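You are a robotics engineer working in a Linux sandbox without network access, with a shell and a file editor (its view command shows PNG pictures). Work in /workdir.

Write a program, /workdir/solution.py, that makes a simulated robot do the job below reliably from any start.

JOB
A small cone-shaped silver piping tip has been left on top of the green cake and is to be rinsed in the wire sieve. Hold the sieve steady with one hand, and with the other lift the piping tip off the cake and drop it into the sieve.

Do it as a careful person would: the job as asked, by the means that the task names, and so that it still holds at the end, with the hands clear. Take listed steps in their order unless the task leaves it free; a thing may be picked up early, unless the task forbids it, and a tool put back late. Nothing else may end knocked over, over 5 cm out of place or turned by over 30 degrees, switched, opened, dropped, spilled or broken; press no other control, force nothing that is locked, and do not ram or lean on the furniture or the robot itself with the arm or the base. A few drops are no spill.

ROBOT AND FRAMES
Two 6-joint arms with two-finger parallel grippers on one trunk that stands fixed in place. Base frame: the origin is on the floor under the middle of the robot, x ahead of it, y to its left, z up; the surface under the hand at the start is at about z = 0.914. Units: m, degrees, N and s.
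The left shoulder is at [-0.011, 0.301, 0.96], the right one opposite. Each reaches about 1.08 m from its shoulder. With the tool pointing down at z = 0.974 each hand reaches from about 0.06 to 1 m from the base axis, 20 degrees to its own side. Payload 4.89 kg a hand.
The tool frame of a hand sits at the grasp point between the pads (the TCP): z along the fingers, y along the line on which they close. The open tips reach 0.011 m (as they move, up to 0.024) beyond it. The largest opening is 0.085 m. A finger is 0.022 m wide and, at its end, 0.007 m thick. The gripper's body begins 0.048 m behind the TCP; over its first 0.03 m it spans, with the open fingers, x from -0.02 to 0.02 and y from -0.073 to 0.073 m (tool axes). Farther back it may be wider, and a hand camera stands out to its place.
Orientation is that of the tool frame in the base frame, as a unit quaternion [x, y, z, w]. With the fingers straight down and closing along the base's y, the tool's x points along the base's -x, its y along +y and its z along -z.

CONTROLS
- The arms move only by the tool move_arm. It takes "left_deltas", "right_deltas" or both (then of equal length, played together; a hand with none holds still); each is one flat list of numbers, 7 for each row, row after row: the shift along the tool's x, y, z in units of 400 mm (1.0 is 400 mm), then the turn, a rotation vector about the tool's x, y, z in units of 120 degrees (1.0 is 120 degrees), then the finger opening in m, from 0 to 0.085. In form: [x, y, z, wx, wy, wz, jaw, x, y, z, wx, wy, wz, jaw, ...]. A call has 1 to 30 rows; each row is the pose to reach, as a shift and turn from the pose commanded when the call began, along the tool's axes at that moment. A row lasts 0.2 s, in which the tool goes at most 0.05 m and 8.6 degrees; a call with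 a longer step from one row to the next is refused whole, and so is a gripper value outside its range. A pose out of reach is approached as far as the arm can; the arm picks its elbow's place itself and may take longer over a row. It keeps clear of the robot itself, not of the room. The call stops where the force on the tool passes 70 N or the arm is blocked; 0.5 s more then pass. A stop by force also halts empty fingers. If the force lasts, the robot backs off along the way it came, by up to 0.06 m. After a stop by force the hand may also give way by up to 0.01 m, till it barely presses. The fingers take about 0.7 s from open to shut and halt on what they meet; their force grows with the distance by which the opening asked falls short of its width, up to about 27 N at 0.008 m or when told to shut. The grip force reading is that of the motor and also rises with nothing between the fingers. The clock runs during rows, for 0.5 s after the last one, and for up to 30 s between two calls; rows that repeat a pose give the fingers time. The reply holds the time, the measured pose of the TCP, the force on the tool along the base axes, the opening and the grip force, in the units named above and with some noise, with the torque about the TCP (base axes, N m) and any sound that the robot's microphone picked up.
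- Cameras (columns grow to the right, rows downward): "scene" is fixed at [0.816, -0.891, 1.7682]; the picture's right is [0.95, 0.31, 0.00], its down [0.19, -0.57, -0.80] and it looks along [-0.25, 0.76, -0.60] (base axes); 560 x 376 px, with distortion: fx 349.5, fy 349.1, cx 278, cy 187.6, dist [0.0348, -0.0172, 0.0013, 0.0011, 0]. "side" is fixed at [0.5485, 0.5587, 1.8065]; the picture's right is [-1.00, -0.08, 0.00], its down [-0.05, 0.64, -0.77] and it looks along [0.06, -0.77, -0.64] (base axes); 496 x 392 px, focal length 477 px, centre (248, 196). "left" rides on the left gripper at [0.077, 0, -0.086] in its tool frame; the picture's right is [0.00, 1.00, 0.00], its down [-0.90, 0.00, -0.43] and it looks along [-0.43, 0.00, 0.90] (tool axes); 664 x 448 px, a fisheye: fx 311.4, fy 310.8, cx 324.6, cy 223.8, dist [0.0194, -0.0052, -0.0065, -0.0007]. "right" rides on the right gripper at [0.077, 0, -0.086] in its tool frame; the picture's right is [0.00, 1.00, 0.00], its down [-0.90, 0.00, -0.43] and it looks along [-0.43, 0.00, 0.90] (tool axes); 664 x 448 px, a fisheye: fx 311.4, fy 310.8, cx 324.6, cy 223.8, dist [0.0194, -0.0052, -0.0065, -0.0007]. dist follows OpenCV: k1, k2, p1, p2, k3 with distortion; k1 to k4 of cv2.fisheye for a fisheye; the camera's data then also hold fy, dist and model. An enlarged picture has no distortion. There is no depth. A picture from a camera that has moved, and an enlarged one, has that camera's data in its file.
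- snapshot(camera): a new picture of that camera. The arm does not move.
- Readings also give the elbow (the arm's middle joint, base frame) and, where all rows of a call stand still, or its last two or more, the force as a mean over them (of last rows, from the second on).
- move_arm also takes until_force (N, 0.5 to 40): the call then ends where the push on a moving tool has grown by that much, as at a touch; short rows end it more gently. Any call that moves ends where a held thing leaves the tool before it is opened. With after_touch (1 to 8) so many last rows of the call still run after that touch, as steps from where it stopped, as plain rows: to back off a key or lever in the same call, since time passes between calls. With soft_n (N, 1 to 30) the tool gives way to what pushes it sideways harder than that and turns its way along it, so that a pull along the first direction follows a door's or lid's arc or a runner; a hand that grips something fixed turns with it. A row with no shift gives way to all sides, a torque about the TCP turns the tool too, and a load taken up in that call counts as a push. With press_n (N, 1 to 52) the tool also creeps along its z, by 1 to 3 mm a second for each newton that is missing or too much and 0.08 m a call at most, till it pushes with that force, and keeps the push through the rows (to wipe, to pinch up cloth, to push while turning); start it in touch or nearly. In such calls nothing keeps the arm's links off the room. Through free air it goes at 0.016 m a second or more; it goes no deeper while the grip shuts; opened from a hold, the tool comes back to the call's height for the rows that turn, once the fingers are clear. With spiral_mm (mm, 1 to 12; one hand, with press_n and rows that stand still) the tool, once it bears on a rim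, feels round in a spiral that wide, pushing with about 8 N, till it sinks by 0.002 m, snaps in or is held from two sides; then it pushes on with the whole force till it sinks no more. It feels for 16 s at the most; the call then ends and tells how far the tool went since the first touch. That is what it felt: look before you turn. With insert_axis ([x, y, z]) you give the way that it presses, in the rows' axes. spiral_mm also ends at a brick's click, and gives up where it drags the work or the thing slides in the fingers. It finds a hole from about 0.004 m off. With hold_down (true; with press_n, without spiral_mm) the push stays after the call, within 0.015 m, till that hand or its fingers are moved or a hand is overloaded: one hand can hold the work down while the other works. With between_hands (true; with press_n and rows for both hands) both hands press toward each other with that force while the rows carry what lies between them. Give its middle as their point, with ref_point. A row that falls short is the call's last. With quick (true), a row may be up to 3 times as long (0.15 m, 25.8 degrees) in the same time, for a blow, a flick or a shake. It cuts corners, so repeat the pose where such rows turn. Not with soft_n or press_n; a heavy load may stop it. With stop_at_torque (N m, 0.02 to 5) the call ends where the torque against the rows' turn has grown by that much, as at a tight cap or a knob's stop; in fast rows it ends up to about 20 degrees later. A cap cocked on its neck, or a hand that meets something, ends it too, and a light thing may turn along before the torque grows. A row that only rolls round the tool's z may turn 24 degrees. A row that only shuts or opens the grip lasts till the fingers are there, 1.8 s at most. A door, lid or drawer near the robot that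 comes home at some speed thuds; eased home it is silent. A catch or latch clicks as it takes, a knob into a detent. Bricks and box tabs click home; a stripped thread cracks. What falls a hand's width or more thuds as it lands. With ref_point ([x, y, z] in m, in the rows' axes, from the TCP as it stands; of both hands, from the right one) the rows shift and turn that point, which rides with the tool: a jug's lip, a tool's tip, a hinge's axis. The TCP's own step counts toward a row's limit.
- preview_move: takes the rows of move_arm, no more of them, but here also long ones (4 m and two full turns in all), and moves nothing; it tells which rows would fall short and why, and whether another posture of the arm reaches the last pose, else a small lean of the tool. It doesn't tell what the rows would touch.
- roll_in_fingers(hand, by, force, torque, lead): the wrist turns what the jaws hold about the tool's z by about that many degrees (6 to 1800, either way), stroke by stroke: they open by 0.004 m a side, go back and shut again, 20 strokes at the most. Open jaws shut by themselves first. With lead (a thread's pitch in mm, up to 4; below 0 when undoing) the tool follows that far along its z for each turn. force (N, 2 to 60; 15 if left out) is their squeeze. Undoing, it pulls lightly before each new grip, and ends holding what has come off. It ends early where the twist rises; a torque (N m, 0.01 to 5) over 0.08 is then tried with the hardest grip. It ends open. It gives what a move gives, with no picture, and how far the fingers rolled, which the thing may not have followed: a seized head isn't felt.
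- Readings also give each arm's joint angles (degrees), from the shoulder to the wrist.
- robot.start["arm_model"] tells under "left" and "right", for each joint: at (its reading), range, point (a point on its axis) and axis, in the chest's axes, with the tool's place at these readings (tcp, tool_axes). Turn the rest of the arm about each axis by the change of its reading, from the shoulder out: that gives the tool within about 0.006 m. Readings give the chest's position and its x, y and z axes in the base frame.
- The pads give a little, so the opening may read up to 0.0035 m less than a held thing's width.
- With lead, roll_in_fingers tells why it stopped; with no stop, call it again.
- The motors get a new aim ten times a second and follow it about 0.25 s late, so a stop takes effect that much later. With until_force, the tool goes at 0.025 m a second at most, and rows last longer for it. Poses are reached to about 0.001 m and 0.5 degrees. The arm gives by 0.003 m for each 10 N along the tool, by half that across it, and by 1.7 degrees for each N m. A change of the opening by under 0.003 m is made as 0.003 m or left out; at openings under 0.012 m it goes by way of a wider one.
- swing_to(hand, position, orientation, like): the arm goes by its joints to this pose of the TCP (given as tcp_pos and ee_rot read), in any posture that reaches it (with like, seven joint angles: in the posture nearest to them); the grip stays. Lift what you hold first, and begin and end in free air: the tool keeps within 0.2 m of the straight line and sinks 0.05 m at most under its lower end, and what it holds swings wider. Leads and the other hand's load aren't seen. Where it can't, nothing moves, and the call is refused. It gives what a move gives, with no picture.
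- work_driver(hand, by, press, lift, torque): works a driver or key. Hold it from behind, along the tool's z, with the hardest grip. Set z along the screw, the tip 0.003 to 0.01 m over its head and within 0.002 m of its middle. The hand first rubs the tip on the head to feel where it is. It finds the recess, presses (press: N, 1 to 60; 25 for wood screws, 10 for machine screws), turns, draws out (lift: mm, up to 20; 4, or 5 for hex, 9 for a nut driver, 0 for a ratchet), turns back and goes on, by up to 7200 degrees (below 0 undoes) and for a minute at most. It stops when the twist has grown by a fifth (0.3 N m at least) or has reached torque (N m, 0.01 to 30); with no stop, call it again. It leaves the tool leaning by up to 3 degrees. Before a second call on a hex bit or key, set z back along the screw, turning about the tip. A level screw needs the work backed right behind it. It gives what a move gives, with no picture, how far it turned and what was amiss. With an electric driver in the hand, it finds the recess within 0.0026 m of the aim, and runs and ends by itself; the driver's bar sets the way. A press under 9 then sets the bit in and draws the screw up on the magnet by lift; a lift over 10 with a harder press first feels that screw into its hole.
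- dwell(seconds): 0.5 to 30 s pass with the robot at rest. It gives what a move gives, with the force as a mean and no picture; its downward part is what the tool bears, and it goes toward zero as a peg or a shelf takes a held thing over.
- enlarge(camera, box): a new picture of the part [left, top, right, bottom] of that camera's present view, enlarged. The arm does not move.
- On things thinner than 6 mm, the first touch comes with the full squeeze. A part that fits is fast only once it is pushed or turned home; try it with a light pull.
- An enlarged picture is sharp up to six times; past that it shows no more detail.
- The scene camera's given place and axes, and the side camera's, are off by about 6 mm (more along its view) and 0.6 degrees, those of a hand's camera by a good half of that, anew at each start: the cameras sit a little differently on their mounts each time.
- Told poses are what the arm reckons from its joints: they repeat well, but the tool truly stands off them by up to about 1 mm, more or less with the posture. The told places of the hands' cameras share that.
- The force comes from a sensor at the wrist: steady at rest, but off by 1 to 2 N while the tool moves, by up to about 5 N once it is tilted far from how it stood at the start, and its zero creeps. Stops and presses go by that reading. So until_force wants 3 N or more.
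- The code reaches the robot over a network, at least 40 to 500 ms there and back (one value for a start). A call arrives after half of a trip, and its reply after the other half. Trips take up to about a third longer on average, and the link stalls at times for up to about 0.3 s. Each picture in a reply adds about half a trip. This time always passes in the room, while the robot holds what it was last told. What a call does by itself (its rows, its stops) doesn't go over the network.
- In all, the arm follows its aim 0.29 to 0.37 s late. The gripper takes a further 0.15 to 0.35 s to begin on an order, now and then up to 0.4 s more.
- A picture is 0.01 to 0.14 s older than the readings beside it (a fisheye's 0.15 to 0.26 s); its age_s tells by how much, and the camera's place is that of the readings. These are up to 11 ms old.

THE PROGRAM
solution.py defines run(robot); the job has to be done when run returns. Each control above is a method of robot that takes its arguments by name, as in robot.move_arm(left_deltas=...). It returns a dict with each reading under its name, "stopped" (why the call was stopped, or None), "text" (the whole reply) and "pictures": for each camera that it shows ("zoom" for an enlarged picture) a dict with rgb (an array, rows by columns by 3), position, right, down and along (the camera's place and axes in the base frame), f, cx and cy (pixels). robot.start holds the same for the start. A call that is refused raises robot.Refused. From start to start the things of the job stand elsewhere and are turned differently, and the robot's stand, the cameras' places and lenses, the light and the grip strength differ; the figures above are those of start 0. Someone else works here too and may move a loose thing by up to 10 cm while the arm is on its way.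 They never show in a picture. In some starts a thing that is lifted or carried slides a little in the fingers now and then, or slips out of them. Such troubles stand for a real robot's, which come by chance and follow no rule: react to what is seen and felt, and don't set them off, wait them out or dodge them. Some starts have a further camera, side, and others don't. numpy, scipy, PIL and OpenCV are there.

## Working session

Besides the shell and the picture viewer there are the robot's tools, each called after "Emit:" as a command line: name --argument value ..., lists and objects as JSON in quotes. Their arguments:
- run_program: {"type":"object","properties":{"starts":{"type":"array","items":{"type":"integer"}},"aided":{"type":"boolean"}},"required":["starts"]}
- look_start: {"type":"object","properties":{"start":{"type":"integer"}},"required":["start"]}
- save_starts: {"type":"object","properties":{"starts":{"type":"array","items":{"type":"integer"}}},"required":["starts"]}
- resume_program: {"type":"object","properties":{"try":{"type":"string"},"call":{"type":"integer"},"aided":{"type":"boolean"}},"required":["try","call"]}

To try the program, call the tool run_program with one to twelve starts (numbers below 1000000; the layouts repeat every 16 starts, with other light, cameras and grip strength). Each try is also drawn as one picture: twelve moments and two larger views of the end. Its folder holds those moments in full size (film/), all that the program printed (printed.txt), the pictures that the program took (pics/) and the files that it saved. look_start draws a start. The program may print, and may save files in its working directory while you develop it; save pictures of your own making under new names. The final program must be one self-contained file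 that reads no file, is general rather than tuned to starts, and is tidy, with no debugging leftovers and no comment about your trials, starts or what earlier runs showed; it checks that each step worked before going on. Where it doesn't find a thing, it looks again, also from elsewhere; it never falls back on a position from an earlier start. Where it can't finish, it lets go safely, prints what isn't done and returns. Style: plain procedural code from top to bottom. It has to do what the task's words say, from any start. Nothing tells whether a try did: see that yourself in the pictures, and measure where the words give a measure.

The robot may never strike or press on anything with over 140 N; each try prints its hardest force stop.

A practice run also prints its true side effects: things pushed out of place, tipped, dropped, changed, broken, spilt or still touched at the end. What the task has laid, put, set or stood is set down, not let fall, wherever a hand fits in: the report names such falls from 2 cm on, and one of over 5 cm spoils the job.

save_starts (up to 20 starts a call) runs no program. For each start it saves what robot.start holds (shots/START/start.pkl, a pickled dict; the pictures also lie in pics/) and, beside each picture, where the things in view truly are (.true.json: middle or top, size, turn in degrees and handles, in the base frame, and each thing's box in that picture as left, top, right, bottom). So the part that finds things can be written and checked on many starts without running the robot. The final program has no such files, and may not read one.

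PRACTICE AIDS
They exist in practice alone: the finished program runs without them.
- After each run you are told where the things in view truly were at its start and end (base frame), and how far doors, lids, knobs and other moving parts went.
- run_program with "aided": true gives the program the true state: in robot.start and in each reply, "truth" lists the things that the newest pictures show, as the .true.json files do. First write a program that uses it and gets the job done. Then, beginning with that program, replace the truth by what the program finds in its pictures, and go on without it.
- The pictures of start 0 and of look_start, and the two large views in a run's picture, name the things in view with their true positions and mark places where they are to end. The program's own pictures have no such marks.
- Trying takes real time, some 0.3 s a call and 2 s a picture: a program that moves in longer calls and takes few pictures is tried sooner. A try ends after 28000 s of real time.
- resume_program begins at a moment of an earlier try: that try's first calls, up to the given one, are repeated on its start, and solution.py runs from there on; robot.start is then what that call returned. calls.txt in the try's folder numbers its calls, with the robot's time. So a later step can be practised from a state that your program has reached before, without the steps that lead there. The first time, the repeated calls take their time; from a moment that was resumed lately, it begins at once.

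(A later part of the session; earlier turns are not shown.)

View /workdir/pics/m.png

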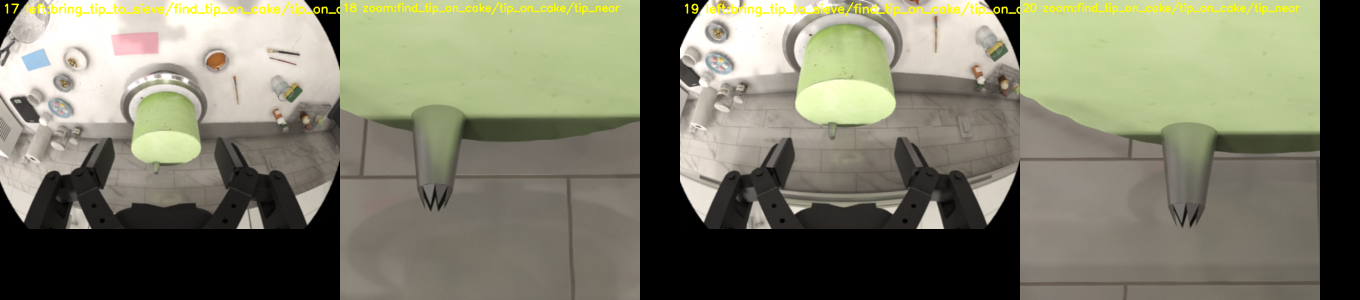

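```bash
cd /workdir && cat dev/mk.sh && sed -n 1,330p dev/main.py
```

```text
#!/bin/bash
# mk.sh SLIP SEED : dev build;  mk.sh final : clean build
cd /workdir
if [ "$1" = final ]; then grep -v "^ *note(" dev/main.py > solution.py; else (cat dev/main.py; echo "SLIP=$1; SEED=${2:-0}; MODE=\"$3\""; cat dev/harness.py) > solution.py; fi
python3 -m py_compile solution.py
"""Hold the wire sieve with the right hand; with the left, lift the piping tip off the cake and drop it in.

A hand's pose is the array (x, y, z, heading, pitch): the TCP, the heading of the fingers and their angle below
level, in degrees. The jaws always close level, with the hand's camera below or behind the fingers.
The dict `job` holds the newest reading and all that has been found so far.
"""
import cv2
import numpy as np
from scipy.ndimage import map_coordinates
from scipy.spatial.transform import Rotation

UP = np.array([0.0, 0.0, 1.0])
OPEN = 0.085
WRIST = 0.242  # from the TCP back to the wrist's bend
COUNTER = 0.914

# The sieve's pose is (x, y, heading of the handle, lean toward the handle), taken at the middle of the rim.
SIEVE_LEANS = (6.3, 21.3)  # standing on its bottom, and rocked over till the handle rests on the counter
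RIM_Z = COUNTER + 0.078
RIM_RADIUS = 0.0865
HOOK_WIRE = [(-0.0905, 0.0155), (-0.1046, 0.0137), (-0.110, 0.008), (-0.110, 0.0)]
HANDLE_WIRE = [(0.0905, 0.0188), (0.120, 0.009), (0.2274, 0.0116), (0.2344, 0.008), (0.238, 0.0)]
SIEVE_GRIPS = [(0.166, 0.0255), (-0.1066, 0.033)]  # handle and hook: place along the sieve, width

# Round things, as (height, radius) of their circles.
PLATTER_TOP = COUNTER + 0.132
PLATTER_RADIUS = 0.152
CAKE_TOP = PLATTER_TOP + 0.151
CAKE_RADIUS = 0.104
CAKE = [(PLATTER_TOP, CAKE_RADIUS), (CAKE_TOP, CAKE_RADIUS)]
BOWL = [(0.0, 0.087), (-0.012, 0.085), (-0.03, 0.079), (-0.048, 0.069), (-0.064, 0.056)]
TIP = [(0.0, 0.0125), (0.033, 0.0079), (0.042, 0.0038)]

# The wall cupboard and its bar handles, as boxes (low corner, high corner) about the cake's axis.
CUPBOARD = [((-0.02, -0.6, 1.38), (0.4, 1.5, 2.5)), ((-0.06, -0.24, 1.405), (0.0, -0.14, 1.6))]


# ---------------------------------------------------------------- geometry

def unit(v):
    return v / np.linalg.norm(v, axis=-1, keepdims=True)


def heading(degrees):
    a = np.radians(degrees)
    return np.stack([np.cos(a), np.sin(a), np.zeros_like(a)], axis=-1)


def wrapped(degrees):
    return (degrees + 180) % 360 - 180


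def grid(*axes):
    return np.stack(np.meshgrid(*axes, indexing="ij"), axis=-1).reshape(-1, len(axes))


def climb(score, best, steps, rounds):
    """Pattern search for the highest score, halving the steps each round; score takes many tries at once."""
    steps = np.array(steps, float)
    pattern = grid(*[np.arange(-2, 3) if step else [0] for step in steps])
    for level in range(rounds):
        for _ in range(5):
            tries = best + pattern * steps / 2 ** level
            values = score(tries)
            k = np.argmax(values)
            best = tries[k]
            if np.abs(pattern[k]).max() < 2:
                break
    return best, values[k]


def round_body(base, axis, circles):
    """Points on the circles of a round thing."""
    a = np.linspace(0, 2 * np.pi, 32, endpoint=False)[:, None]
    side = unit(np.cross(axis, UP if abs(axis[2]) < 0.5 else [1.0, 0.0, 0.0]))
    circle = np.cos(a) * side + np.sin(a) * np.cross(axis, side)
    return np.vstack([base + height * axis + radius * circle for height, radius in circles])


def on_sieve(poses, points):
    """Where points (along, across) of the rim's plane lie, for each of the sieve's poses."""
    poses = np.atleast_2d(poses)
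    level = heading(poses[:, 2])[:, None]
    lean = np.radians(poses[:, 3])[:, None, None]
    middle = np.column_stack([poses[:, :2], np.interp(poses[:, 3], SIEVE_LEANS, (RIM_Z, RIM_Z + 0.0075))])[:, None]
    return middle + points[:, :1] * (np.cos(lean) * level - np.sin(lean) * UP) + points[:, 1:] * np.cross(UP, level)


def sieve_wires():
    """Points on the rim, the hook and the handle, each with its outward direction."""
    ring = heading(np.arange(0.0, 360.0, 4.0))[:, :2]
    wires = [(RIM_RADIUS * ring, ring)]
    for corners in (np.array(HOOK_WIRE), np.array(HANDLE_WIRE)):
        points, outward = [], []
        for a, b in zip(corners, corners[1:]):
            n = int(np.linalg.norm(b - a) / 0.003) + 1
            points += [a + (k + 0.5) / n * (b - a) for k in range(n)]
            outward += [np.sign(a[0]) * unit(np.array([a[1] - b[1], b[0] - a[0]]))] * n
        wires.append(tuple(np.vstack([half, np.array(half) * [1, -1]]) for half in (points, outward)))
    return wires


def bowl_bottom(sieve):
    return np.array([sieve[0], sieve[1], COUNTER]) + 0.01 * heading(sieve[2])


def is_on_cake(place):
    return place[2] > CAKE_TOP - 0.01


def tip_body(place, turn):
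    """The tip at a place on a surface: standing (turn None), or lying with its point toward that heading."""
    if turn is None:
        return round_body(place, UP, TIP)
    axis = unit(heading(turn) - 0.14 * UP)
    return round_body(place + 0.010 * UP - 0.016 * axis, axis, TIP)


# ---------------------------------------------------------------- cameras

def project(cam, points):
    x, y, z = np.array([cam["right"], cam["down"], cam["along"]]) @ (np.reshape(points, (-1, 3)) - cam["position"]).T
    k = cam.get("dist")
    if cam.get("model") == "fisheye":
        r = np.hypot(x, y) + 1e-12
        t = np.arctan2(r, z)
        scale = t * np.polyval([k[3], k[2], k[1], k[0], 1], t * t) / r
        u, v = x * scale, y * scale
    else:
        u, v = x / np.maximum(z, 1e-3), y / np.maximum(z, 1e-3)
        if k is not None:
            r2 = np.minimum(u * u + v * v, 2.0)
            scale = np.polyval([k[4], k[1], k[0], 1], r2)
            u, v = (u * scale + 2 * k[2] * u * v + k[3] * (r2 + 2 * u * u),
                    v * scale + 2 * k[3] * u * v + k[2] * (r2 + 2 * v * v))
    return np.column_stack([cam["cx"] + cam["f"] * u, cam["cy"] + cam.get("fy", cam["f"]) * v])


def rays(cam, pixels):
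    """Unit directions, in the base frame, in which these pixels look."""
    bent = (np.reshape(pixels, (-1, 2)) - [cam["cx"], cam["cy"]]) / [cam["f"], cam.get("fy", cam["f"])]
    k = cam.get("dist")
    if cam.get("model") == "fisheye":
        r = np.linalg.norm(bent, axis=1) + 1e-12
        t = r
        for _ in range(6):
            t = r / np.polyval([k[3], k[2], k[1], k[0], 1], t * t)
        local = np.column_stack([bent * (np.sin(t) / r)[:, None], np.cos(t)])
    else:
        if k is not None:
            bent = cv2.undistortPoints(bent[:, None], np.eye(3), np.array(k, float))[:, 0]
        local = unit(np.column_stack([bent, np.ones(len(bent))]))
    return local @ np.array([cam["right"], cam["down"], cam["along"]])


def on_level(cam, pixel, z):
    """Where a pixel's ray meets the level z."""
    ray = rays(cam, pixel)[0]
    return cam["position"] + ray * (z - cam["position"][2]) / min(ray[2], -1e-3)


def pixels_per_m(cam, point):
    return cam["f"] / np.linalg.norm(point - cam["position"])


def read(image, pixels):
    return map_coordinates(image, pixels.T[::-1], order=1, cval=np.nan)


def sample(image, cam, points):
    return read(image, project(cam, points)).reshape(points.shape[:-1])


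def brightness(cam, blur):
    return np.log(cv2.GaussianBlur(cam["rgb"].astype(np.float32).mean(axis=2), (0, 0), blur) + 8)


def greenness(cam):
    return np.log(cv2.GaussianBlur(cam["rgb"].astype(np.float32), (0, 0), 1.0) + 20) @ np.float32([-0.35, 1, -0.65])


def neutral_greenness(cam):
    """The camera's colour cast, from the white and grey that fill most of a wide picture."""
    top = cam["rgb"].max(axis=2)
    return np.median(greenness(cam)[(top > 60) & (top < 250)])


def mount_error(cam, reading, hand):
    """How far a hand's camera sits from its told place (tool axes), from where it sees the open fingers."""
    tcp, axes = tool_frame(reading, hand)
    image = brightness(cam, 0.8)
    edge, outward = [], []
    for side in (-1, 1):
        y = side * OPEN / 2
        corners = np.array([[0.011, y + side * 0.007, 0.011], [0.011, y, 0.011], [-0.011, y, 0.011], [-0.011, y, -0.026]])
        for a, b, out in zip(corners, corners[1:], ([0.7, 0, 0.7], [0, -side, 0], [0, -side, 0])):
            edge += [a + t * (b - a) for t in np.linspace(0.1, 0.9, 8)]
            outward += [out] * 8
    outward = np.array(outward) @ axes.T

    def score(shifts, reach=0.0005):
        at = tcp + (np.array(edge) - shifts[:, None]) @ axes.T
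        step = sample(image, cam, at + reach * outward) - sample(image, cam, at - reach * outward)
        return np.tanh(np.nan_to_num(step)).mean(axis=1)

    span = np.arange(-0.012, 0.0121, 0.0015)
    tries = grid(span, span, 1.5 * span)
    shift, value = climb(score, tries[np.argmax(score(tries, 0.001))], [0.0005] * 3, 3)
    return shift if value > 0.2 else np.zeros(3)


def corrected(job, cam, name):
    """The picture, with a hand's camera at its true place."""
    position = np.array(cam["position"], float)
    if name in job["mount"]:
        position += tool_frame(job["reading"], name)[1] @ job["mount"][name]
    return dict(cam, position=position)


def picture(robot, job, name):
    return corrected(job, robot.snapshot(camera=name)["pictures"][name], name)


def close_up(robot, job, wide, points):
    """An enlarged picture of these points, from the left hand, whose present wide picture is given."""
    pixels = project(wide, points)
    size = np.array(wide["rgb"].shape[1::-1])
    low = np.clip(pixels.min(axis=0) - 8, 0, size - 60)
    high = np.clip(pixels.max(axis=0) + 8, low + 60, size)
    reply = robot.enlarge(camera="left", box=[int(v) for v in (*low, *high)])
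    return corrected(job, reply["pictures"]["zoom"], "left")


# ---------------------------------------------------------------- finding things in a picture

def blobs(mask):
    """The labels of a mask's patches, and (label, area, middle) of each patch, the largest first."""
    opened = cv2.morphologyEx(mask.astype(np.uint8), cv2.MORPH_OPEN, np.ones((3, 3), np.uint8))
    count, labels, stats, middles = cv2.connectedComponentsWithStats(opened)
    return labels, sorted(((k, stats[k, cv2.CC_STAT_AREA], middles[k]) for k in range(1, count)), key=lambda b: -b[1])


def filled_hull(shape, pixels):
    return cv2.fillConvexPoly(np.zeros(shape, np.uint8), cv2.convexHull(np.round(pixels).astype(np.int32)), 1) > 0


def outline(cam, body):
    """Pixels all round a convex body's outline, and at each the way outward, in pixels for a metre."""
    hull = cv2.convexHull(project(cam, body).astype(np.float32))[:, 0]
    hull = np.vstack([hull, hull[:1]])
    run = np.r_[0, np.cumsum(np.linalg.norm(np.diff(hull, axis=0), axis=1))]
    at = np.linspace(0, run[-1], 96, endpoint=False)
    edge = np.column_stack([np.interp(at, run, hull[:, k]) for k in (0, 1)])
    outward = unit(np.roll(edge, -1, axis=0) - np.roll(edge, 1, axis=0) + 1e-9)[:, ::-1] * [1, -1]
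    return edge, outward * pixels_per_m(cam, body.mean(axis=0))


def steps_across(image, line, low, high):
    """How much the image rises from low to high (m, outward) at each point of an outline."""
    edge, outward = line
    return np.nan_to_num(read(image, edge + high * outward) - read(image, edge + low * outward))


def sieve_in(cam):
    """The sieve's pose, by matching its rim, hook and handle to thin dark lines; None if it isn't there."""
    scale = cam["f"] / (1.1 * (cam["position"][2] - RIM_Z))
    kernel = cv2.getStructuringElement(cv2.MORPH_ELLIPSE, (2 * int(0.0045 * scale + 1) + 1,) * 2)
    thin = np.tanh(cv2.morphologyEx(brightness(cam, 0.5), cv2.MORPH_BLACKHAT, kernel) / 0.25)
    thin = cv2.GaussianBlur(thin, (0, 0), max(0.7, 0.0008 * scale))
    wires = sieve_wires()

    def score(poses):
        total = 0
        for (points, outward), weight in zip(wires, (0.45, 0.1, 0.45)):
            on, beside = (sample(thin, cam, on_sieve(poses, at)) for at in (points, points + 0.006 * outward))
            total = total + weight * np.nan_to_num(on - beside).mean(axis=1)
        return total

    xs, ys = np.arange(0.15, 0.95, 0.003), np.arange(-0.75, 0.75, 0.003)
    from_above = np.nan_to_num(sample(thin, cam, grid(xs, ys, [RIM_Z]))).reshape(len(xs), len(ys))
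    dx, dy = np.mgrid[-35:36, -35:36] * 0.003
    radius, sector = np.hypot(dx, dy), np.degrees(np.arctan2(dy, dx)) % 360 // 30
    arcs = []
    for k in range(12):
        on, beside = ((sector == k) & (abs(radius - r) < 0.005) for r in (RIM_RADIUS - 0.002, RIM_RADIUS + 0.011))
        arcs.append(cv2.filter2D(from_above, -1, on / on.sum() - beside / beside.sum()))
    rims = np.sort(arcs, axis=0)[1:8].mean(axis=0)
    fits = []
    for _ in range(3):
        i, j = np.unravel_index(np.argmax(rims), rims.shape)
        rims[max(0, i - 15):i + 16, max(0, j - 15):j + 16] = -1
        for lean in SIEVE_LEANS:
            tries = grid(*[np.arange(-0.009, 0.01, 0.003)] * 2, np.arange(-180, 180, 3), [lean]) + [xs[i], ys[j], 0, 0]
            fits.append(climb(score, tries[np.argmax(score(tries))], [0.002, 0.002, 1.0, 0], 3))
    pose, value = max(fits, key=lambda fit: fit[1])
    note('sieve', pose, value)
    return pose if value > 0.25 else None


def green_patch(job, cam):
    """How green each pixel is, and the mask of the largest green patch."""
    green = greenness(cam) - job["neutral"]
    labels, found = blobs(green > 0.11)
    return green, labels == (found[0][0] if found else -1)


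def cake_in(job, cam):
    """The foot of the cake's axis (x, y, 0), by matching its outline to the green patch; None if it isn't there."""
    _, patch = green_patch(job, cam)
    if patch.sum() < 1500:
        return None
    image = cv2.GaussianBlur(patch.astype(np.float32), (0, 0), 1.0)
    cake = on_level(cam, np.argwhere(patch).mean(axis=0)[::-1], (PLATTER_TOP + CAKE_TOP) / 2) * [1, 1, 0]

    def score(tries):
        return [steps_across(image, outline(cam, round_body(t, UP, CAKE)), reach, -reach).mean() for t in tries]

    for reach in (0.04, 0.015, 0.005):
        cake, value = climb(score, cake, [reach / 2, reach / 2, 0], 2)
    note('cake', cake, value)
    return cake if value > 0.45 else None


def spots_on_cake(job, cam):
    """Places on the cake's top where something dark and not green stands or lies."""
    green, patch = green_patch(job, cam)
    top = filled_hull(patch.shape, project(cam, round_body(job["cake"], UP, [(CAKE_TOP, CAKE_RADIUS - 0.004)])))
    if (patch & top).sum() < 200:
        return []
    light = brightness(cam, 1.0)
```

```bash
cd /workdir && sed -n 330,620p dev/main.py
```

```text
    light = brightness(cam, 1.0)
    inside = top & filled_hull(patch.shape, np.argwhere(patch)[:, ::-1])
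    odd = inside & (green < 0.6 * np.median(green[patch & top])) & (light < np.median(light[patch & top]))
    places = [(on_level(cam, middle, CAKE_TOP + 0.015), area) for _, area, middle in blobs(odd)[1][:3]]
    return [place - 0.015 * UP for place, area in places if area / pixels_per_m(cam, place) ** 2 > 15e-6]


def new_dark_spots(before, now, blur):
    """(middle pixel, area in pixels) of what is darker now than it was in a like picture."""
    rows, columns = now["rgb"].shape[:2]
    pixels = grid(np.arange(rows), np.arange(columns))[:, ::-1]
    seen = now["position"] + (now["position"][2] - COUNTER) * rays(now, pixels)
    then = sample(brightness(before, blur), before, seen).reshape(rows, columns)
    light = brightness(now, blur)
    then = np.nan_to_num(then + np.nanmedian(light - then)).astype(np.float32)
    darker = (cv2.erode(then, np.ones((3, 3), np.uint8)) - light > 0.15) & (then > np.median(then) - 0.8)
    return [(middle, area) for _, area, middle in blobs(darker)[1]]


def place_seen(job, cam, pixel):
    """The place, on the cake, its platter or the counter, of a small thing seen at this pixel."""
    for level, radius in ((CAKE_TOP, CAKE_RADIUS), (PLATTER_TOP, PLATTER_RADIUS), (COUNTER, np.inf)):
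        place = on_level(cam, pixel, level + 0.012) - 0.012 * UP
        if np.linalg.norm((place - job["cake"])[:2]) < radius:
            return place


def tip_in(cam, near):
    """Fit the tip's outline, standing and lying, about a place. Gives (place, turn, quality of the fit).

    Its edges are sharp, unlike those of shadows. On the cake it is also darker than what is round it.
    """
    along = unit((near - cam["position"]) * [1, 1, 0])
    across = np.cross(UP, along)
    scale = pixels_per_m(cam, near)
    fine = brightness(cam, 1.0)
    sharp = np.hypot(*np.gradient(fine - cv2.GaussianBlur(fine, (0, 0), max(2.0, 0.0006 * scale))))
    sharp = np.tanh(sharp / (8 * np.median(sharp) + 1e-4))
    images = {reach: (cv2.GaussianBlur(sharp, (0, 0), 0.6 * reach * scale), brightness(cam, 0.4 * reach * scale))
              for reach in (0.002, 0.001, 0.0005)}

    def placed(t):
        return near + t[0] * along + t[1] * across, t[2] if lying else None

    def quality(t):
        line = outline(cam, tip_body(*placed(t)))
        edges = steps_across(images[reach][0], line, 0.003, 0.0).mean()
        if not is_on_cake(near):
            return edges
        return 0.4 * edges + 0.6 * np.tanh(steps_across(images[reach][1], line, -reach, reach) / 0.12).mean()

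    def score(tries):
        return [quality(t) for t in tries]

    fits = []
    for lying in (False, True):
        reach = 0.002
        tries = grid(np.arange(-0.036, 0.037, 0.004), np.arange(-0.021, 0.022, 0.003),
                     np.arange(-180, 180, 20) if lying else [0])
        best = tries[np.argmax(score(tries))]
        for reach in images:
            best, value = climb(score, best, reach * np.array([1, 0.5, 3000 * lying]), 1)
        fits.append((*placed(best), value))
        if value > 0.55:
            break
    note('tip', *[x for f in fits for x in f])
    return max(fits, key=lambda fit: fit[2])


# ---------------------------------------------------------------- the arms and the room they need

def tool_frame(reading, hand):
    return np.array(reading[hand + "_tcp_pos"]), Rotation.from_quat(reading[hand + "_ee_rot"]).as_matrix()


def tool_axes(pose):
    pitch = np.radians(pose[4])
    z = np.cos(pitch) * heading(pose[3]) - np.sin(pitch) * UP
    y = heading(pose[3] + 90)
    return np.column_stack([np.cross(y, z), y, z])


def hand_pose(job, hand):
    tcp, axes = tool_frame(job["reading"], hand)
    turn = np.degrees(np.arctan2(-axes[0, 1], axes[1, 1]))
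    return np.r_[tcp, turn, np.degrees(np.arctan2(-axes[2, 2], axes[:, 2] @ heading(turn)))]


def shifted(pose, shift):
    return pose + np.r_[shift, 0, 0]


def arm_balls(hand, pose, jaw):
    """Balls (middles, radii) that cover the hand, the wrist and the forearm; None where the pose is out of reach."""
    side = 1 if hand == "left" else -1
    axes = tool_axes(pose)
    shoulder = np.array([0.06, 0.42 * side, 0.96])
    wrist = pose[:3] - WRIST * axes[:, 2]
    out = wrist - shoulder
    if np.hypot(*out[:2]) < 0.18:
        return None
    plane = np.degrees(np.arctan2(out[1], out[0]) + side * np.arcsin(0.134 / np.hypot(*out[:2])))
    inward = heading(plane - 90 * side)
    link = side * unit(np.cross(inward, axes[:, 2]))
    knuckle = wrist - 0.1 * link
    forearm_end = knuckle - 0.127 * inward
    span = forearm_end - shoulder
    length = np.linalg.norm(span)
    if not 0.14 < length < 0.805 or abs(pose[3] - plane) > 150:
        return None
    lift = np.arctan2(span[2], span @ heading(plane)) + np.arccos((0.027 + length ** 2) / (0.85 * length))
    elbow = shoulder + 0.425 * (np.cos(lift) * heading(plane) + np.sin(lift) * UP)
    balls = [(0.078, 0, -0.098, 0.024), (-0.04, 0, -0.1, 0.03), (0, 0, -0.075, 0.035)]
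    balls += [(0, 0, z, 0.047) for z in (-0.125, -0.16, -0.195, -0.23, -0.265)]
    for y in (-1, 1):
        pad = y * (jaw / 2 + 0.004)
        balls += [(0.006, pad, 0.019, 0.005), (-0.006, pad, 0.019, 0.005), (0, pad, 0.003, 0.011),
                  (0, pad + y * 0.008, -0.022, 0.017), (0, y * (0.03 + jaw / 4), -0.055, 0.026)]
    balls = np.array(balls)
    arm = [knuckle, knuckle - 0.02 * link, wrist - 0.05 * link, knuckle - 0.064 * inward, forearm_end - 0.015 * inward,
           *np.linspace(forearm_end, elbow, 8)]
    return np.vstack([pose[:3] + balls[:, :3] @ axes.T, arm]), np.r_[balls[:, 3], np.full(len(arm), 0.052)]


def outside(excess):
    """Distance from a box or cylinder, given by how far a point exceeds each of its bounds; below 0 inside."""
    return np.linalg.norm(np.maximum(excess, 0), axis=1) + np.minimum(excess.max(axis=1), 0)


def obstacles(job, hand):
    """Balls that cover the sieve and the other arm."""
    sieve = job["sieve"]
    middle, ahead, aside = on_sieve(sieve, np.array([[0, 0], [1, 0], [0, 1]]))[0]
    bowl = round_body(middle, np.cross(ahead - middle, aside - middle), BOWL)
    middles = np.vstack([bowl] + [on_sieve(sieve, points[::3])[0] for points, _ in sieve_wires()[1:]])
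    radii = np.full(len(middles), 0.005)
    other = "left" if hand == "right" else "right"
    arm = arm_balls(other, hand_pose(job, other), job["reading"][other + "_grip_width"])
    return (middles, radii) if arm is None else (np.vstack([middles, arm[0]]), np.r_[radii, arm[1] + 0.008])


def clearance(job, hand, poses, jaw):
    """The least room that the arm has on straight ways through these poses; -1 if one is out of reach."""
    things, sizes = obstacles(job, hand)
    samples = [poses[0]]
    for a, b in zip(poses, poses[1:]):
        samples += list(np.linspace(a, b, 2 + int(np.linalg.norm((b - a) / [0.02, 0.02, 0.02, 6, 6])))[1:])
    least = np.inf
    for pose in samples:
        arm = arm_balls(hand, pose, jaw)
        if arm is None:
            return -1.0
        middles, radii = arm
        gaps = [middles[:, 2] - COUNTER, (np.linalg.norm(middles[:, None] - things, axis=2) - sizes).min(axis=1)]
        at = middles - job["cake"]
        for radius, low, high in ((CAKE_RADIUS, PLATTER_TOP, CAKE_TOP), (PLATTER_RADIUS, PLATTER_TOP - 0.028, PLATTER_TOP),
                                  (0.092, COUNTER, PLATTER_TOP)):
            gaps.append(outside(np.column_stack([np.hypot(*at[:, :2].T) - radius, low - at[:, 2], at[:, 2] - high])))
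        gaps += [outside(np.maximum(low - at, at - high)) for low, high in CUPBOARD]
        least = min(least, (np.min(gaps, axis=0) - radii).min())
    return least


def move(robot, job, hand, goal, jaw, step=0.04, **stops):
    """Go straight to a pose. True if the hand got there."""
    start = hand_pose(job, hand)
    tcp, axes = tool_frame(job["reading"], hand)
    count = int(max(np.linalg.norm((goal - start)[:3]) / step, np.linalg.norm((goal - start)[3:]) / 7)) + 1
    if count > 28:
        return (move(robot, job, hand, (start + goal) / 2, jaw, step, **stops)
                and move(robot, job, hand, goal, jaw, step, **stops))
    rows = []
    for pose in [*np.linspace(start, goal, count + 1)[1:], goal, goal]:
        turn = Rotation.from_matrix(axes.T @ tool_axes(pose)).as_rotvec(degrees=True)
        rows += [*(axes.T @ (pose[:3] - tcp) / 0.4), *(turn / 120), jaw]
    job["reading"] = robot.move_arm(**{hand + "_deltas": [float(v) for v in rows]}, **stops)
    miss = np.abs(hand_pose(job, hand) - goal)
    return not job["reading"]["stopped"] and miss[:3].max() < 0.004 and miss[3:].max() < 3


def set_jaws(robot, job, hand, jaw):
    """Work the fingers with the hand at rest, and give their opening afterwards."""
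    job["reading"] = robot.move_arm(**{hand + "_deltas": [0.0, 0.0, 0.0, 0.0, 0.0, 0.0, jaw] * 3})
    return job["reading"][hand + "_grip_width"]


def travel(robot, job, hand, goal, jaw):
    """Go to a pose by a clear way: straight, or else up and back from the cake first. True if the hand got there."""
    start = hand_pose(job, hand)
    width = max(jaw, job["reading"][hand + "_grip_width"])
    ways = [[goal]]
    for height in (1.12, 1.25, 1.33):
        high = [np.r_[min(p[0], job["cake"][0] - 0.22), p[1], max(p[2], height), p[3:]] for p in (start, goal)]
        ways += [[high[0], goal], [high[1], goal], [*high, goal]]
    enough = min(0.02, clearance(job, hand, [start], width) - 0.002, clearance(job, hand, [goal], width) - 0.002)
    rooms = [min(enough, clearance(job, hand, [start, *way], width)) for way in ways]
    note('travel', hand, goal, enough, np.argmax(rooms), max(rooms))
    if max(rooms) < max(-0.02, min(enough, 0.0)):
        return False
    return all(move(robot, job, hand, pose, jaw) for pose in ways[int(np.argmax(rooms))])


def first_clear(job, hand, poses):
    """The first of these poses at which the open hand has room, or else the one with most."""
    return poses[int(np.argmax([min(0.025, clearance(job, hand, [pose], OPEN)) for pose in poses]))]


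# ---------------------------------------------------------------- looking about

def need(success, trouble):
    if not success:
        raise RuntimeError(trouble)


def find_cake(robot, job):
    """Tilt the left hand about its wrist, and look about for the green cake."""
    start = hand_pose(job, "left")
    wrist = start[:3] - WRIST * tool_axes(start)[:, 2]
    for turn, pitch in ((0, 65), (0, 52), (-30, 58), (30, 58)):
        move(robot, job, "left", np.r_[wrist + WRIST * tool_axes([0, 0, 0, turn, pitch])[:, 2], turn, pitch], OPEN)
        job["cake"] = cake_in(job, picture(robot, job, "left"))
        if job["cake"] is not None:
            return
    need(False, "the green cake was not found")


def find_sieve(robot, job):
    """Look down from both hands, and then from a little to their sides, for the sieve."""
    for hand, aside in (("right", 0.0), ("left", 0.0), ("right", -0.15), ("left", 0.2)):
        pose = job["start"][hand] + [0, aside, -0.05 * bool(aside), 0, 0]
        if np.abs(hand_pose(job, hand) - pose).max() > 0.5 or aside:
            move(robot, job, hand, pose, OPEN)
        job["sieve"] = sieve_in(picture(robot, job, hand))
        if job["sieve"] is not None:
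            return
    need(False, "the sieve was not found")


def over_sieve(job):
    """A pose from which the left hand's camera looks down on the whole sieve, on the side away from the right hand."""
    sieve = job["sieve"]
    away = sieve_grip(sieve)[0][3]
    poses = []
    for aside in (0.06, 0.12, 0.18):
        for pitch in (90, 78, 66):
            axes = tool_axes([0, 0, 0, away - 90, pitch])
            poses.append(np.r_[np.r_[sieve[:2], RIM_Z] + aside * heading(away) - 0.185 * axes[:, 2] - 0.005 * axes[:, 0],
                               away - 90, pitch])
    return first_clear(job, "left", poses)


def before_cake(job):
    """A pose from which the left hand's camera sees the cake's top, its platter and the counter in front."""
    return first_clear(job, "left", [np.r_[job["cake"] + [-0.3, 0, z], 0, pitch] for z, pitch in ((1.37, 68), (1.33, 60))])


def look_at_sieve(robot, job):
    """Measure the sieve anew from above. Gives how far its rim lies from where it was thought to be."""
    view = over_sieve(job)
    if np.linalg.norm((hand_pose(job, "left") - view)[:3]) > 0.03:
        need(travel(robot, job, "left", view, OPEN), "the left hand could not get over the sieve")
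    wide = picture(robot, job, "left")
    corners = on_sieve(job["sieve"], np.array([[-0.12, 0.1], [-0.12, -0.1], [0.25, 0.05], [0.25, -0.05]]))
    sieve = sieve_in(close_up(robot, job, wide, corners))
    if sieve is None:
        sieve = sieve_in(wide)
    if sieve is None:
        move(robot, job, "left", shifted(hand_pose(job, "left"), [-0.03, 0.08, 0.1]), OPEN)
        sieve = sieve_in(picture(robot, job, "left"))
    need(sieve is not None, "the sieve was lost from sight")
    was, now = on_sieve([job["sieve"], sieve], np.array([[-0.06, 0.0], [0.06, 0.0]]))
    job["sieve"] = sieve
    return np.linalg.norm(now - was, axis=1).mean()


def bowl_picture(robot, job, wide):
    return close_up(robot, job, wide, round_body(bowl_bottom(job["sieve"]), UP, [(0.0, 0.07), (0.04, 0.07)]))


def note_surroundings(robot, job):
    """Keep pictures of the empty bowl and of the counter, to tell later where the tip has come to lie."""
    wide = picture(robot, job, "left")
    job["empty bowl"] = bowl_picture(robot, job, wide)
    job["views"] = [(hand_pose(job, "left"), {"left": wide})]
    need(travel(robot, job, "left", before_cake(job), OPEN), "the left hand could not get before the cake")
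    pictures = {name: picture(robot, job, name) for name in robot.start["pictures"] if name != "right"}
    job["views"].append((hand_pose(job, "left"), pictures))
    cake = cake_in(job, pictures["left"])
    if cake is not None:
        job["cake"] = cake
```

```bash
cd /workdir && sed -n 620,1000p dev/main.py
```

```text
def tip_is_in_sieve(robot, job):
    """Compare the bowl's bottom with how it looked when empty."""
    need(travel(robot, job, "left", job["views"][0][0], OPEN), "the left hand could not get over the sieve")
    now = bowl_picture(robot, job, picture(robot, job, "left"))
    bottom = bowl_bottom(job["sieve"]) + 0.015 * UP
    scale = pixels_per_m(now, bottom)
    area = sum(area for middle, area in new_dark_spots(job["empty bowl"], now, 0.002 * scale)
               if np.linalg.norm(on_level(now, middle, bottom[2]) - bottom) < 0.055)
    note('bowl', area / scale ** 2 * 1e6)
    return area / scale ** 2 > 150e-6


def tip_near(robot, job, wide, places, least=0.33):
    """Look closely at each of these places. Gives (place, turn) of the tip, or None."""
    for near in places:
        cam = close_up(robot, job, wide, round_body(near, UP, [(0.0, 0.05), (0.045, 0.04)]))
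        place, turn, quality = tip_in(cam, near)
        if quality > least:
            return place, turn
    return None


def tip_on_cake(robot, job):
    """Look for the tip on the cake's top from where the left hand stands."""
    wide = picture(robot, job, "left")
    return tip_near(robot, job, wide, spots_on_cake(job, wide))


def find_tip_on_cake(robot, job):
    """Look at the cake's top from afar, then from nearer and from the sides."""
    views = [job["views"][1][0]] + [np.r_[job["cake"] - 0.17 * heading(turn) + 1.32 * UP, turn, 50] for turn in (0, -35, 20)]
    for view in views:
        if travel(robot, job, "left", view, OPEN):
            tip = tip_on_cake(robot, job)
            if tip is not None:
                return tip
    return None


def find_fallen_tip(robot, job):
    """Find what has changed on the platter and the counter, and look at it from close by."""
    spots = []
    for view, pictures in job["views"]:
        if not travel(robot, job, "left", view, OPEN):
            continue
        for name, before in pictures.items():
            now = picture(robot, job, name)
            for middle, area in new_dark_spots(before, now, 0.8):
                place = place_seen(job, now, middle)
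                size = area / pixels_per_m(now, place) ** 2
                note('spot', name, place, size * 1e6)
                if not is_on_cake(place) and 40e-6 < size < 2500e-6 and 0.2 < place[0] < job["cake"][0] + 0.25:
                    spots.append((min(size, 500e-6) * (2 if name == "left" else 1), place))
        tip = tip_on_cake(robot, job) if view is job["views"][1][0] else None
        if tip is not None:
            return tip
    for _, place in sorted(spots, key=lambda spot: -spot[0])[:5]:
        view = view_of(job, place)
        if travel(robot, job, "left", view, OPEN):
            tip = tip_near(robot, job, picture(robot, job, "left"), [place])
            if tip is not None:
                return tip
    return find_tip_on_cake(robot, job)


def view_of(job, place):
    """A pose from which the left hand looks at a place from close by, and from as steeply above as there is room for."""
    ahead = np.degrees(np.arctan2(job["cake"][1] - place[1], job["cake"][0] - place[0]))
    turns = [0, -40, 40, -80] if np.linalg.norm((place - job["cake"])[:2]) > 0.25 else np.clip(ahead + np.array([0, -35, 35]), -100, 60)
    poses = [np.r_[place - 0.16 * tool_axes([0, 0, 0, turn, pitch])[:, 2], turn, pitch]
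             for pitch in (90, 75, 60, 48) for turn in turns]
    return first_clear(job, "left", poses)


# ---------------------------------------------------------------- the steps of the job

def sieve_grip(sieve):
    """The right hand's pose at the end of the sieve that faces it, the pose before that, and that end's width."""
    along, width = max(SIEVE_GRIPS, key=lambda grip: np.sign(grip[0]) * heading(sieve[2]) @ heading(-110.0))
    turn = wrapped(sieve[2] + 180 * (along > 0))
    point = on_sieve(sieve, np.array([[along, 0.0]]))[0, 0]
    grip = np.r_[point, turn, np.interp(point[0], (0.33, 0.4), (62, 45))]  # steeper close to the trunk
    grip = shifted(grip, -0.011 * tool_axes(grip)[:, 2])
    return grip, shifted(grip, 0.08 * UP - 0.05 * heading(turn)), width


def close_in_on_sieve(robot, job):
    """Bring the open right hand down to its grip in short moves. False as soon as the sieve is seen elsewhere."""
    for share in (0.65, 0.3, 0.0):
        if look_at_sieve(robot, job) > 0.015:
            return False
        grip, ready, _ = sieve_grip(job["sieve"])
        if not move(robot, job, "right", grip + share * (ready - grip), 0.07, 0.01, until_force=6):
            return False
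    return look_at_sieve(robot, job) < 0.01


def hold_sieve(robot, job):
    """Take the sieve by its handle or by its hook, while the left hand's camera watches that it is still there."""
    for _ in range(5):
        job["way out"] = sieve_grip(job["sieve"])[1]
        need(travel(robot, job, "right", job["way out"], 0.07), "the right hand could not get to the sieve")
        if close_in_on_sieve(robot, job):
            job["held width"] = sieve_grip(job["sieve"])[2]
            set_jaws(robot, job, "right", 0.0)
            if sieve_is_held(job) and look_at_sieve(robot, job) < 0.015:
                return
        let_go_of_sieve(robot, job)
        look_at_sieve(robot, job)
    need(False, "the sieve could not be taken hold of")


def sieve_is_held(job):
    return abs(job["reading"]["right_grip_width"] - job["held width"]) < 0.006


def let_go_of_sieve(robot, job):
    if "way out" in job:
        set_jaws(robot, job, "right", 0.07)
        move(robot, job, "right", job.pop("way out"), 0.07, 0.025)


def tip_grip(job, tip):
    """How to take the tip: the poses before the grip, at it, lifted and away, and the opening; None if there is no room."""
    place, lie = tip
    if lie is None:
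        turns = [(turn, 0.055, abs(turn) / 90) for turn in range(-100, 61, 20)]
    else:
        turns = [(wrapped(lie + quarter + skew), 0.065 if quarter % 180 else 0.05, 2 * bool(quarter % 180) + abs(skew) / 20)
                 for quarter in (0, 90, 180, 270) for skew in (0, -15, 15)]
    easiest = 45 if is_on_cake(place) else 85
    pitches = [(85, 0.004), (70, 0.004), (57, 0.004), (45, 0.004), (39, 0.004)]
    if lie is None:
        pitches.append((33, 0.018))  # flat enough to reach far in under the cupboard, and high enough for the camera
    under_cupboard = max(0.0, place[0] - job["cake"][0] - 0.02) * is_on_cake(place)
    plans = []
    for turn, jaw, cost in turns:
        for pitch, height in pitches:
            axes = tool_axes([0, 0, 0, turn, pitch])
            corner = 0.024 * axes[:, 2] + 0.011 * axes[:, 0]
            lead = max(0.0, corner @ heading(turn) - (0.007 if lie is None else 0.0))
            grip = np.r_[place - lead * heading(turn) + (height - corner[2]) * UP, turn, pitch]
            ready = shifted(grip, -0.075 * axes[:, 2] - under_cupboard * heading(turn))
            lifted = shifted(grip, 0.02 * UP - 0.012 * heading(turn))
            plans.append((cost + abs(pitch - easiest) / 45 + 40 * height + abs(turn + 20) / 400, ready, grip, lifted, jaw))
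    for _, ready, grip, lifted, jaw in sorted(plans, key=lambda plan: plan[0]):
        away = off_cake(job, lifted) if is_on_cake(place) else ready
        if (clearance(job, "left", [ready, grip], jaw) > 0.003 and clearance(job, "left", [ready], OPEN) > 0.008
                and clearance(job, "left", [grip, lifted, away], 0.025) > 0.003):
            note('grip', grip, jaw)
            return ready, grip, lifted, away, jaw
    return None


def tip_is_held(job):
    return 0.008 < job["reading"]["left_grip_width"] < 0.047 and job["reading"]["left_grasp_force"] > 3


def line_up_with_tip(robot, job, tip):
    """Go before the tip and look again, till it is where the hand expects it. Gives (tip, plan), or None."""
    plan = tip_grip(job, tip)
    for _ in range(4):
        need(plan is not None, "there is no room to grip the piping tip where it lies")
        ready = plan[0]
        need(travel(robot, job, "left", ready, OPEN), "the left hand could not get to the piping tip")
        wide = picture(robot, job, "left")
        tip = tip_near(robot, job, wide, [tip[0]] + (spots_on_cake(job, wide) if is_on_cake(tip[0]) else []))
        if tip is None:
            return None
        plan = tip_grip(job, tip)
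        if plan is not None and np.all(np.abs(plan[0] - ready) < [0.012, 0.008, 0.016, 21, 7]):
            return tip, plan
    return None


def tip_is_still_at(robot, job, place):
    tip = tip_near(robot, job, picture(robot, job, "left"), [place], least=0.2)
    return tip is not None and np.linalg.norm(tip[0] - place) < 0.012


def pick_tip(robot, job, tip):
    """Close in on the tip, grip it and lift it. True if it is in the fingers then."""
    lined_up = line_up_with_tip(robot, job, tip)
    if lined_up is None:
        return False
    (place, _), (ready, grip, lifted, away, jaw) = lined_up
    set_jaws(robot, job, "left", jaw)
    if (move(robot, job, "left", grip + 0.6 * (ready - grip), jaw, 0.025) and tip_is_still_at(robot, job, place)
            and move(robot, job, "left", grip, jaw, 0.01, until_force=5)):
        set_jaws(robot, job, "left", 0.0)
        if tip_is_held(job) and move(robot, job, "left", lifted, 0.0, 0.01):
            move(robot, job, "left", away, 0.0)
            return tip_is_held(job)
    set_jaws(robot, job, "left", jaw)
    move(robot, job, "left", ready, jaw, 0.025)
    return False


def off_cake(job, pose):
    """The pose drawn back, at the same height, till the fingers are clear of the cake."""
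    while np.linalg.norm((pose[:3] - job["cake"])[:2]) < CAKE_RADIUS + 0.06:
        pose = shifted(pose, -0.01 * heading(pose[3]))
    return pose


def drop_in_sieve(robot, job):
    """Carry the tip over the bowl, lower it to just above the mesh and let it drop."""
    away = sieve_grip(job["sieve"])[0][3]
    lows = [np.r_[bowl_bottom(job["sieve"]) + height * UP, away - 180 + turn, pitch]
            for height in (0.046, 0.06, 0.075, 0.1) for pitch in (78, 72, 88, 60) for turn in (25, 0, 50, -25, 75)]
    ways = [(low, np.r_[low[:2], RIM_Z + 0.078, low[3:]]) for low in lows]
    low, above = max(ways, key=lambda way: min(0.008, clearance(job, "left", way, 0.04)))
    note('drop', low, clearance(job, "left", [low, above], 0.04))
    arrived = travel(robot, job, "left", above, 0.0)
    if not tip_is_held(job):
        return
    need(arrived, "the piping tip could not be carried to the sieve")
    need(sieve_is_held(job), "the sieve has come out of the right hand")
    if move(robot, job, "left", shifted(low, 0.025 * UP), 0.0, 0.025):
        move(robot, job, "left", low, 0.0, 0.01, until_force=5)
    opening = min(OPEN, job["reading"]["left_grip_width"] + 0.022)
    set_jaws(robot, job, "left", opening)
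    need(move(robot, job, "left", above, opening, 0.025), "the left hand could not get out of the sieve")


def set_tip_down(robot, job):
    """Lower the held tip till it touches what is under it, let go and draw back."""
    pose = hand_pose(job, "left")
    move(robot, job, "left", np.r_[pose[:2], COUNTER + 0.03, pose[3:]], 0.0, 0.02, until_force=4)
    set_jaws(robot, job, "left", 0.055)
    move(robot, job, "left", pose, 0.055)


def bring_tip_to_sieve(robot, job):
    """Pick the tip up and drop it in; where it is missed or slips out, find it and try again."""
    tip = find_tip_on_cake(robot, job)
    for _ in range(6):
        need(tip is not None, "the piping tip was not found")
        if not sieve_is_held(job):
            let_go_of_sieve(robot, job)
            hold_sieve(robot, job)
            note_surroundings(robot, job)
        if pick_tip(robot, job, tip):
            drop_in_sieve(robot, job)
        job["reading"] = robot.dwell(seconds=1.5)
        if tip_is_in_sieve(robot, job):
            return
        tip = find_fallen_tip(robot, job)
    need(False, "the piping tip could not be brought to the sieve")


def run(robot):
    start = robot.start
    job = {"reading": start, "neutral": neutral_greenness(start["pictures"]["left"])}
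    job["mount"] = {hand: mount_error(start["pictures"][hand], start, hand) for hand in ("left", "right")}
    job["start"] = {hand: hand_pose(job, hand) for hand in ("left", "right")}
    try:
        find_sieve(robot, job)
        find_cake(robot, job)
        hold_sieve(robot, job)
        note_surroundings(robot, job)
        bring_tip_to_sieve(robot, job)
        let_go_of_sieve(robot, job)
        need(look_at_sieve(robot, job) < 0.03 and tip_is_in_sieve(robot, job), "the sieve moved as it was let go")
        print("Done: the piping tip lies in the sieve.")
    except (RuntimeError, robot.Refused) as trouble:
        print(f"Not done: the piping tip is not known to be in the sieve, because {trouble}.")
        if tip_is_held(job):
            set_tip_down(robot, job)
        let_go_of_sieve(robot, job)
```

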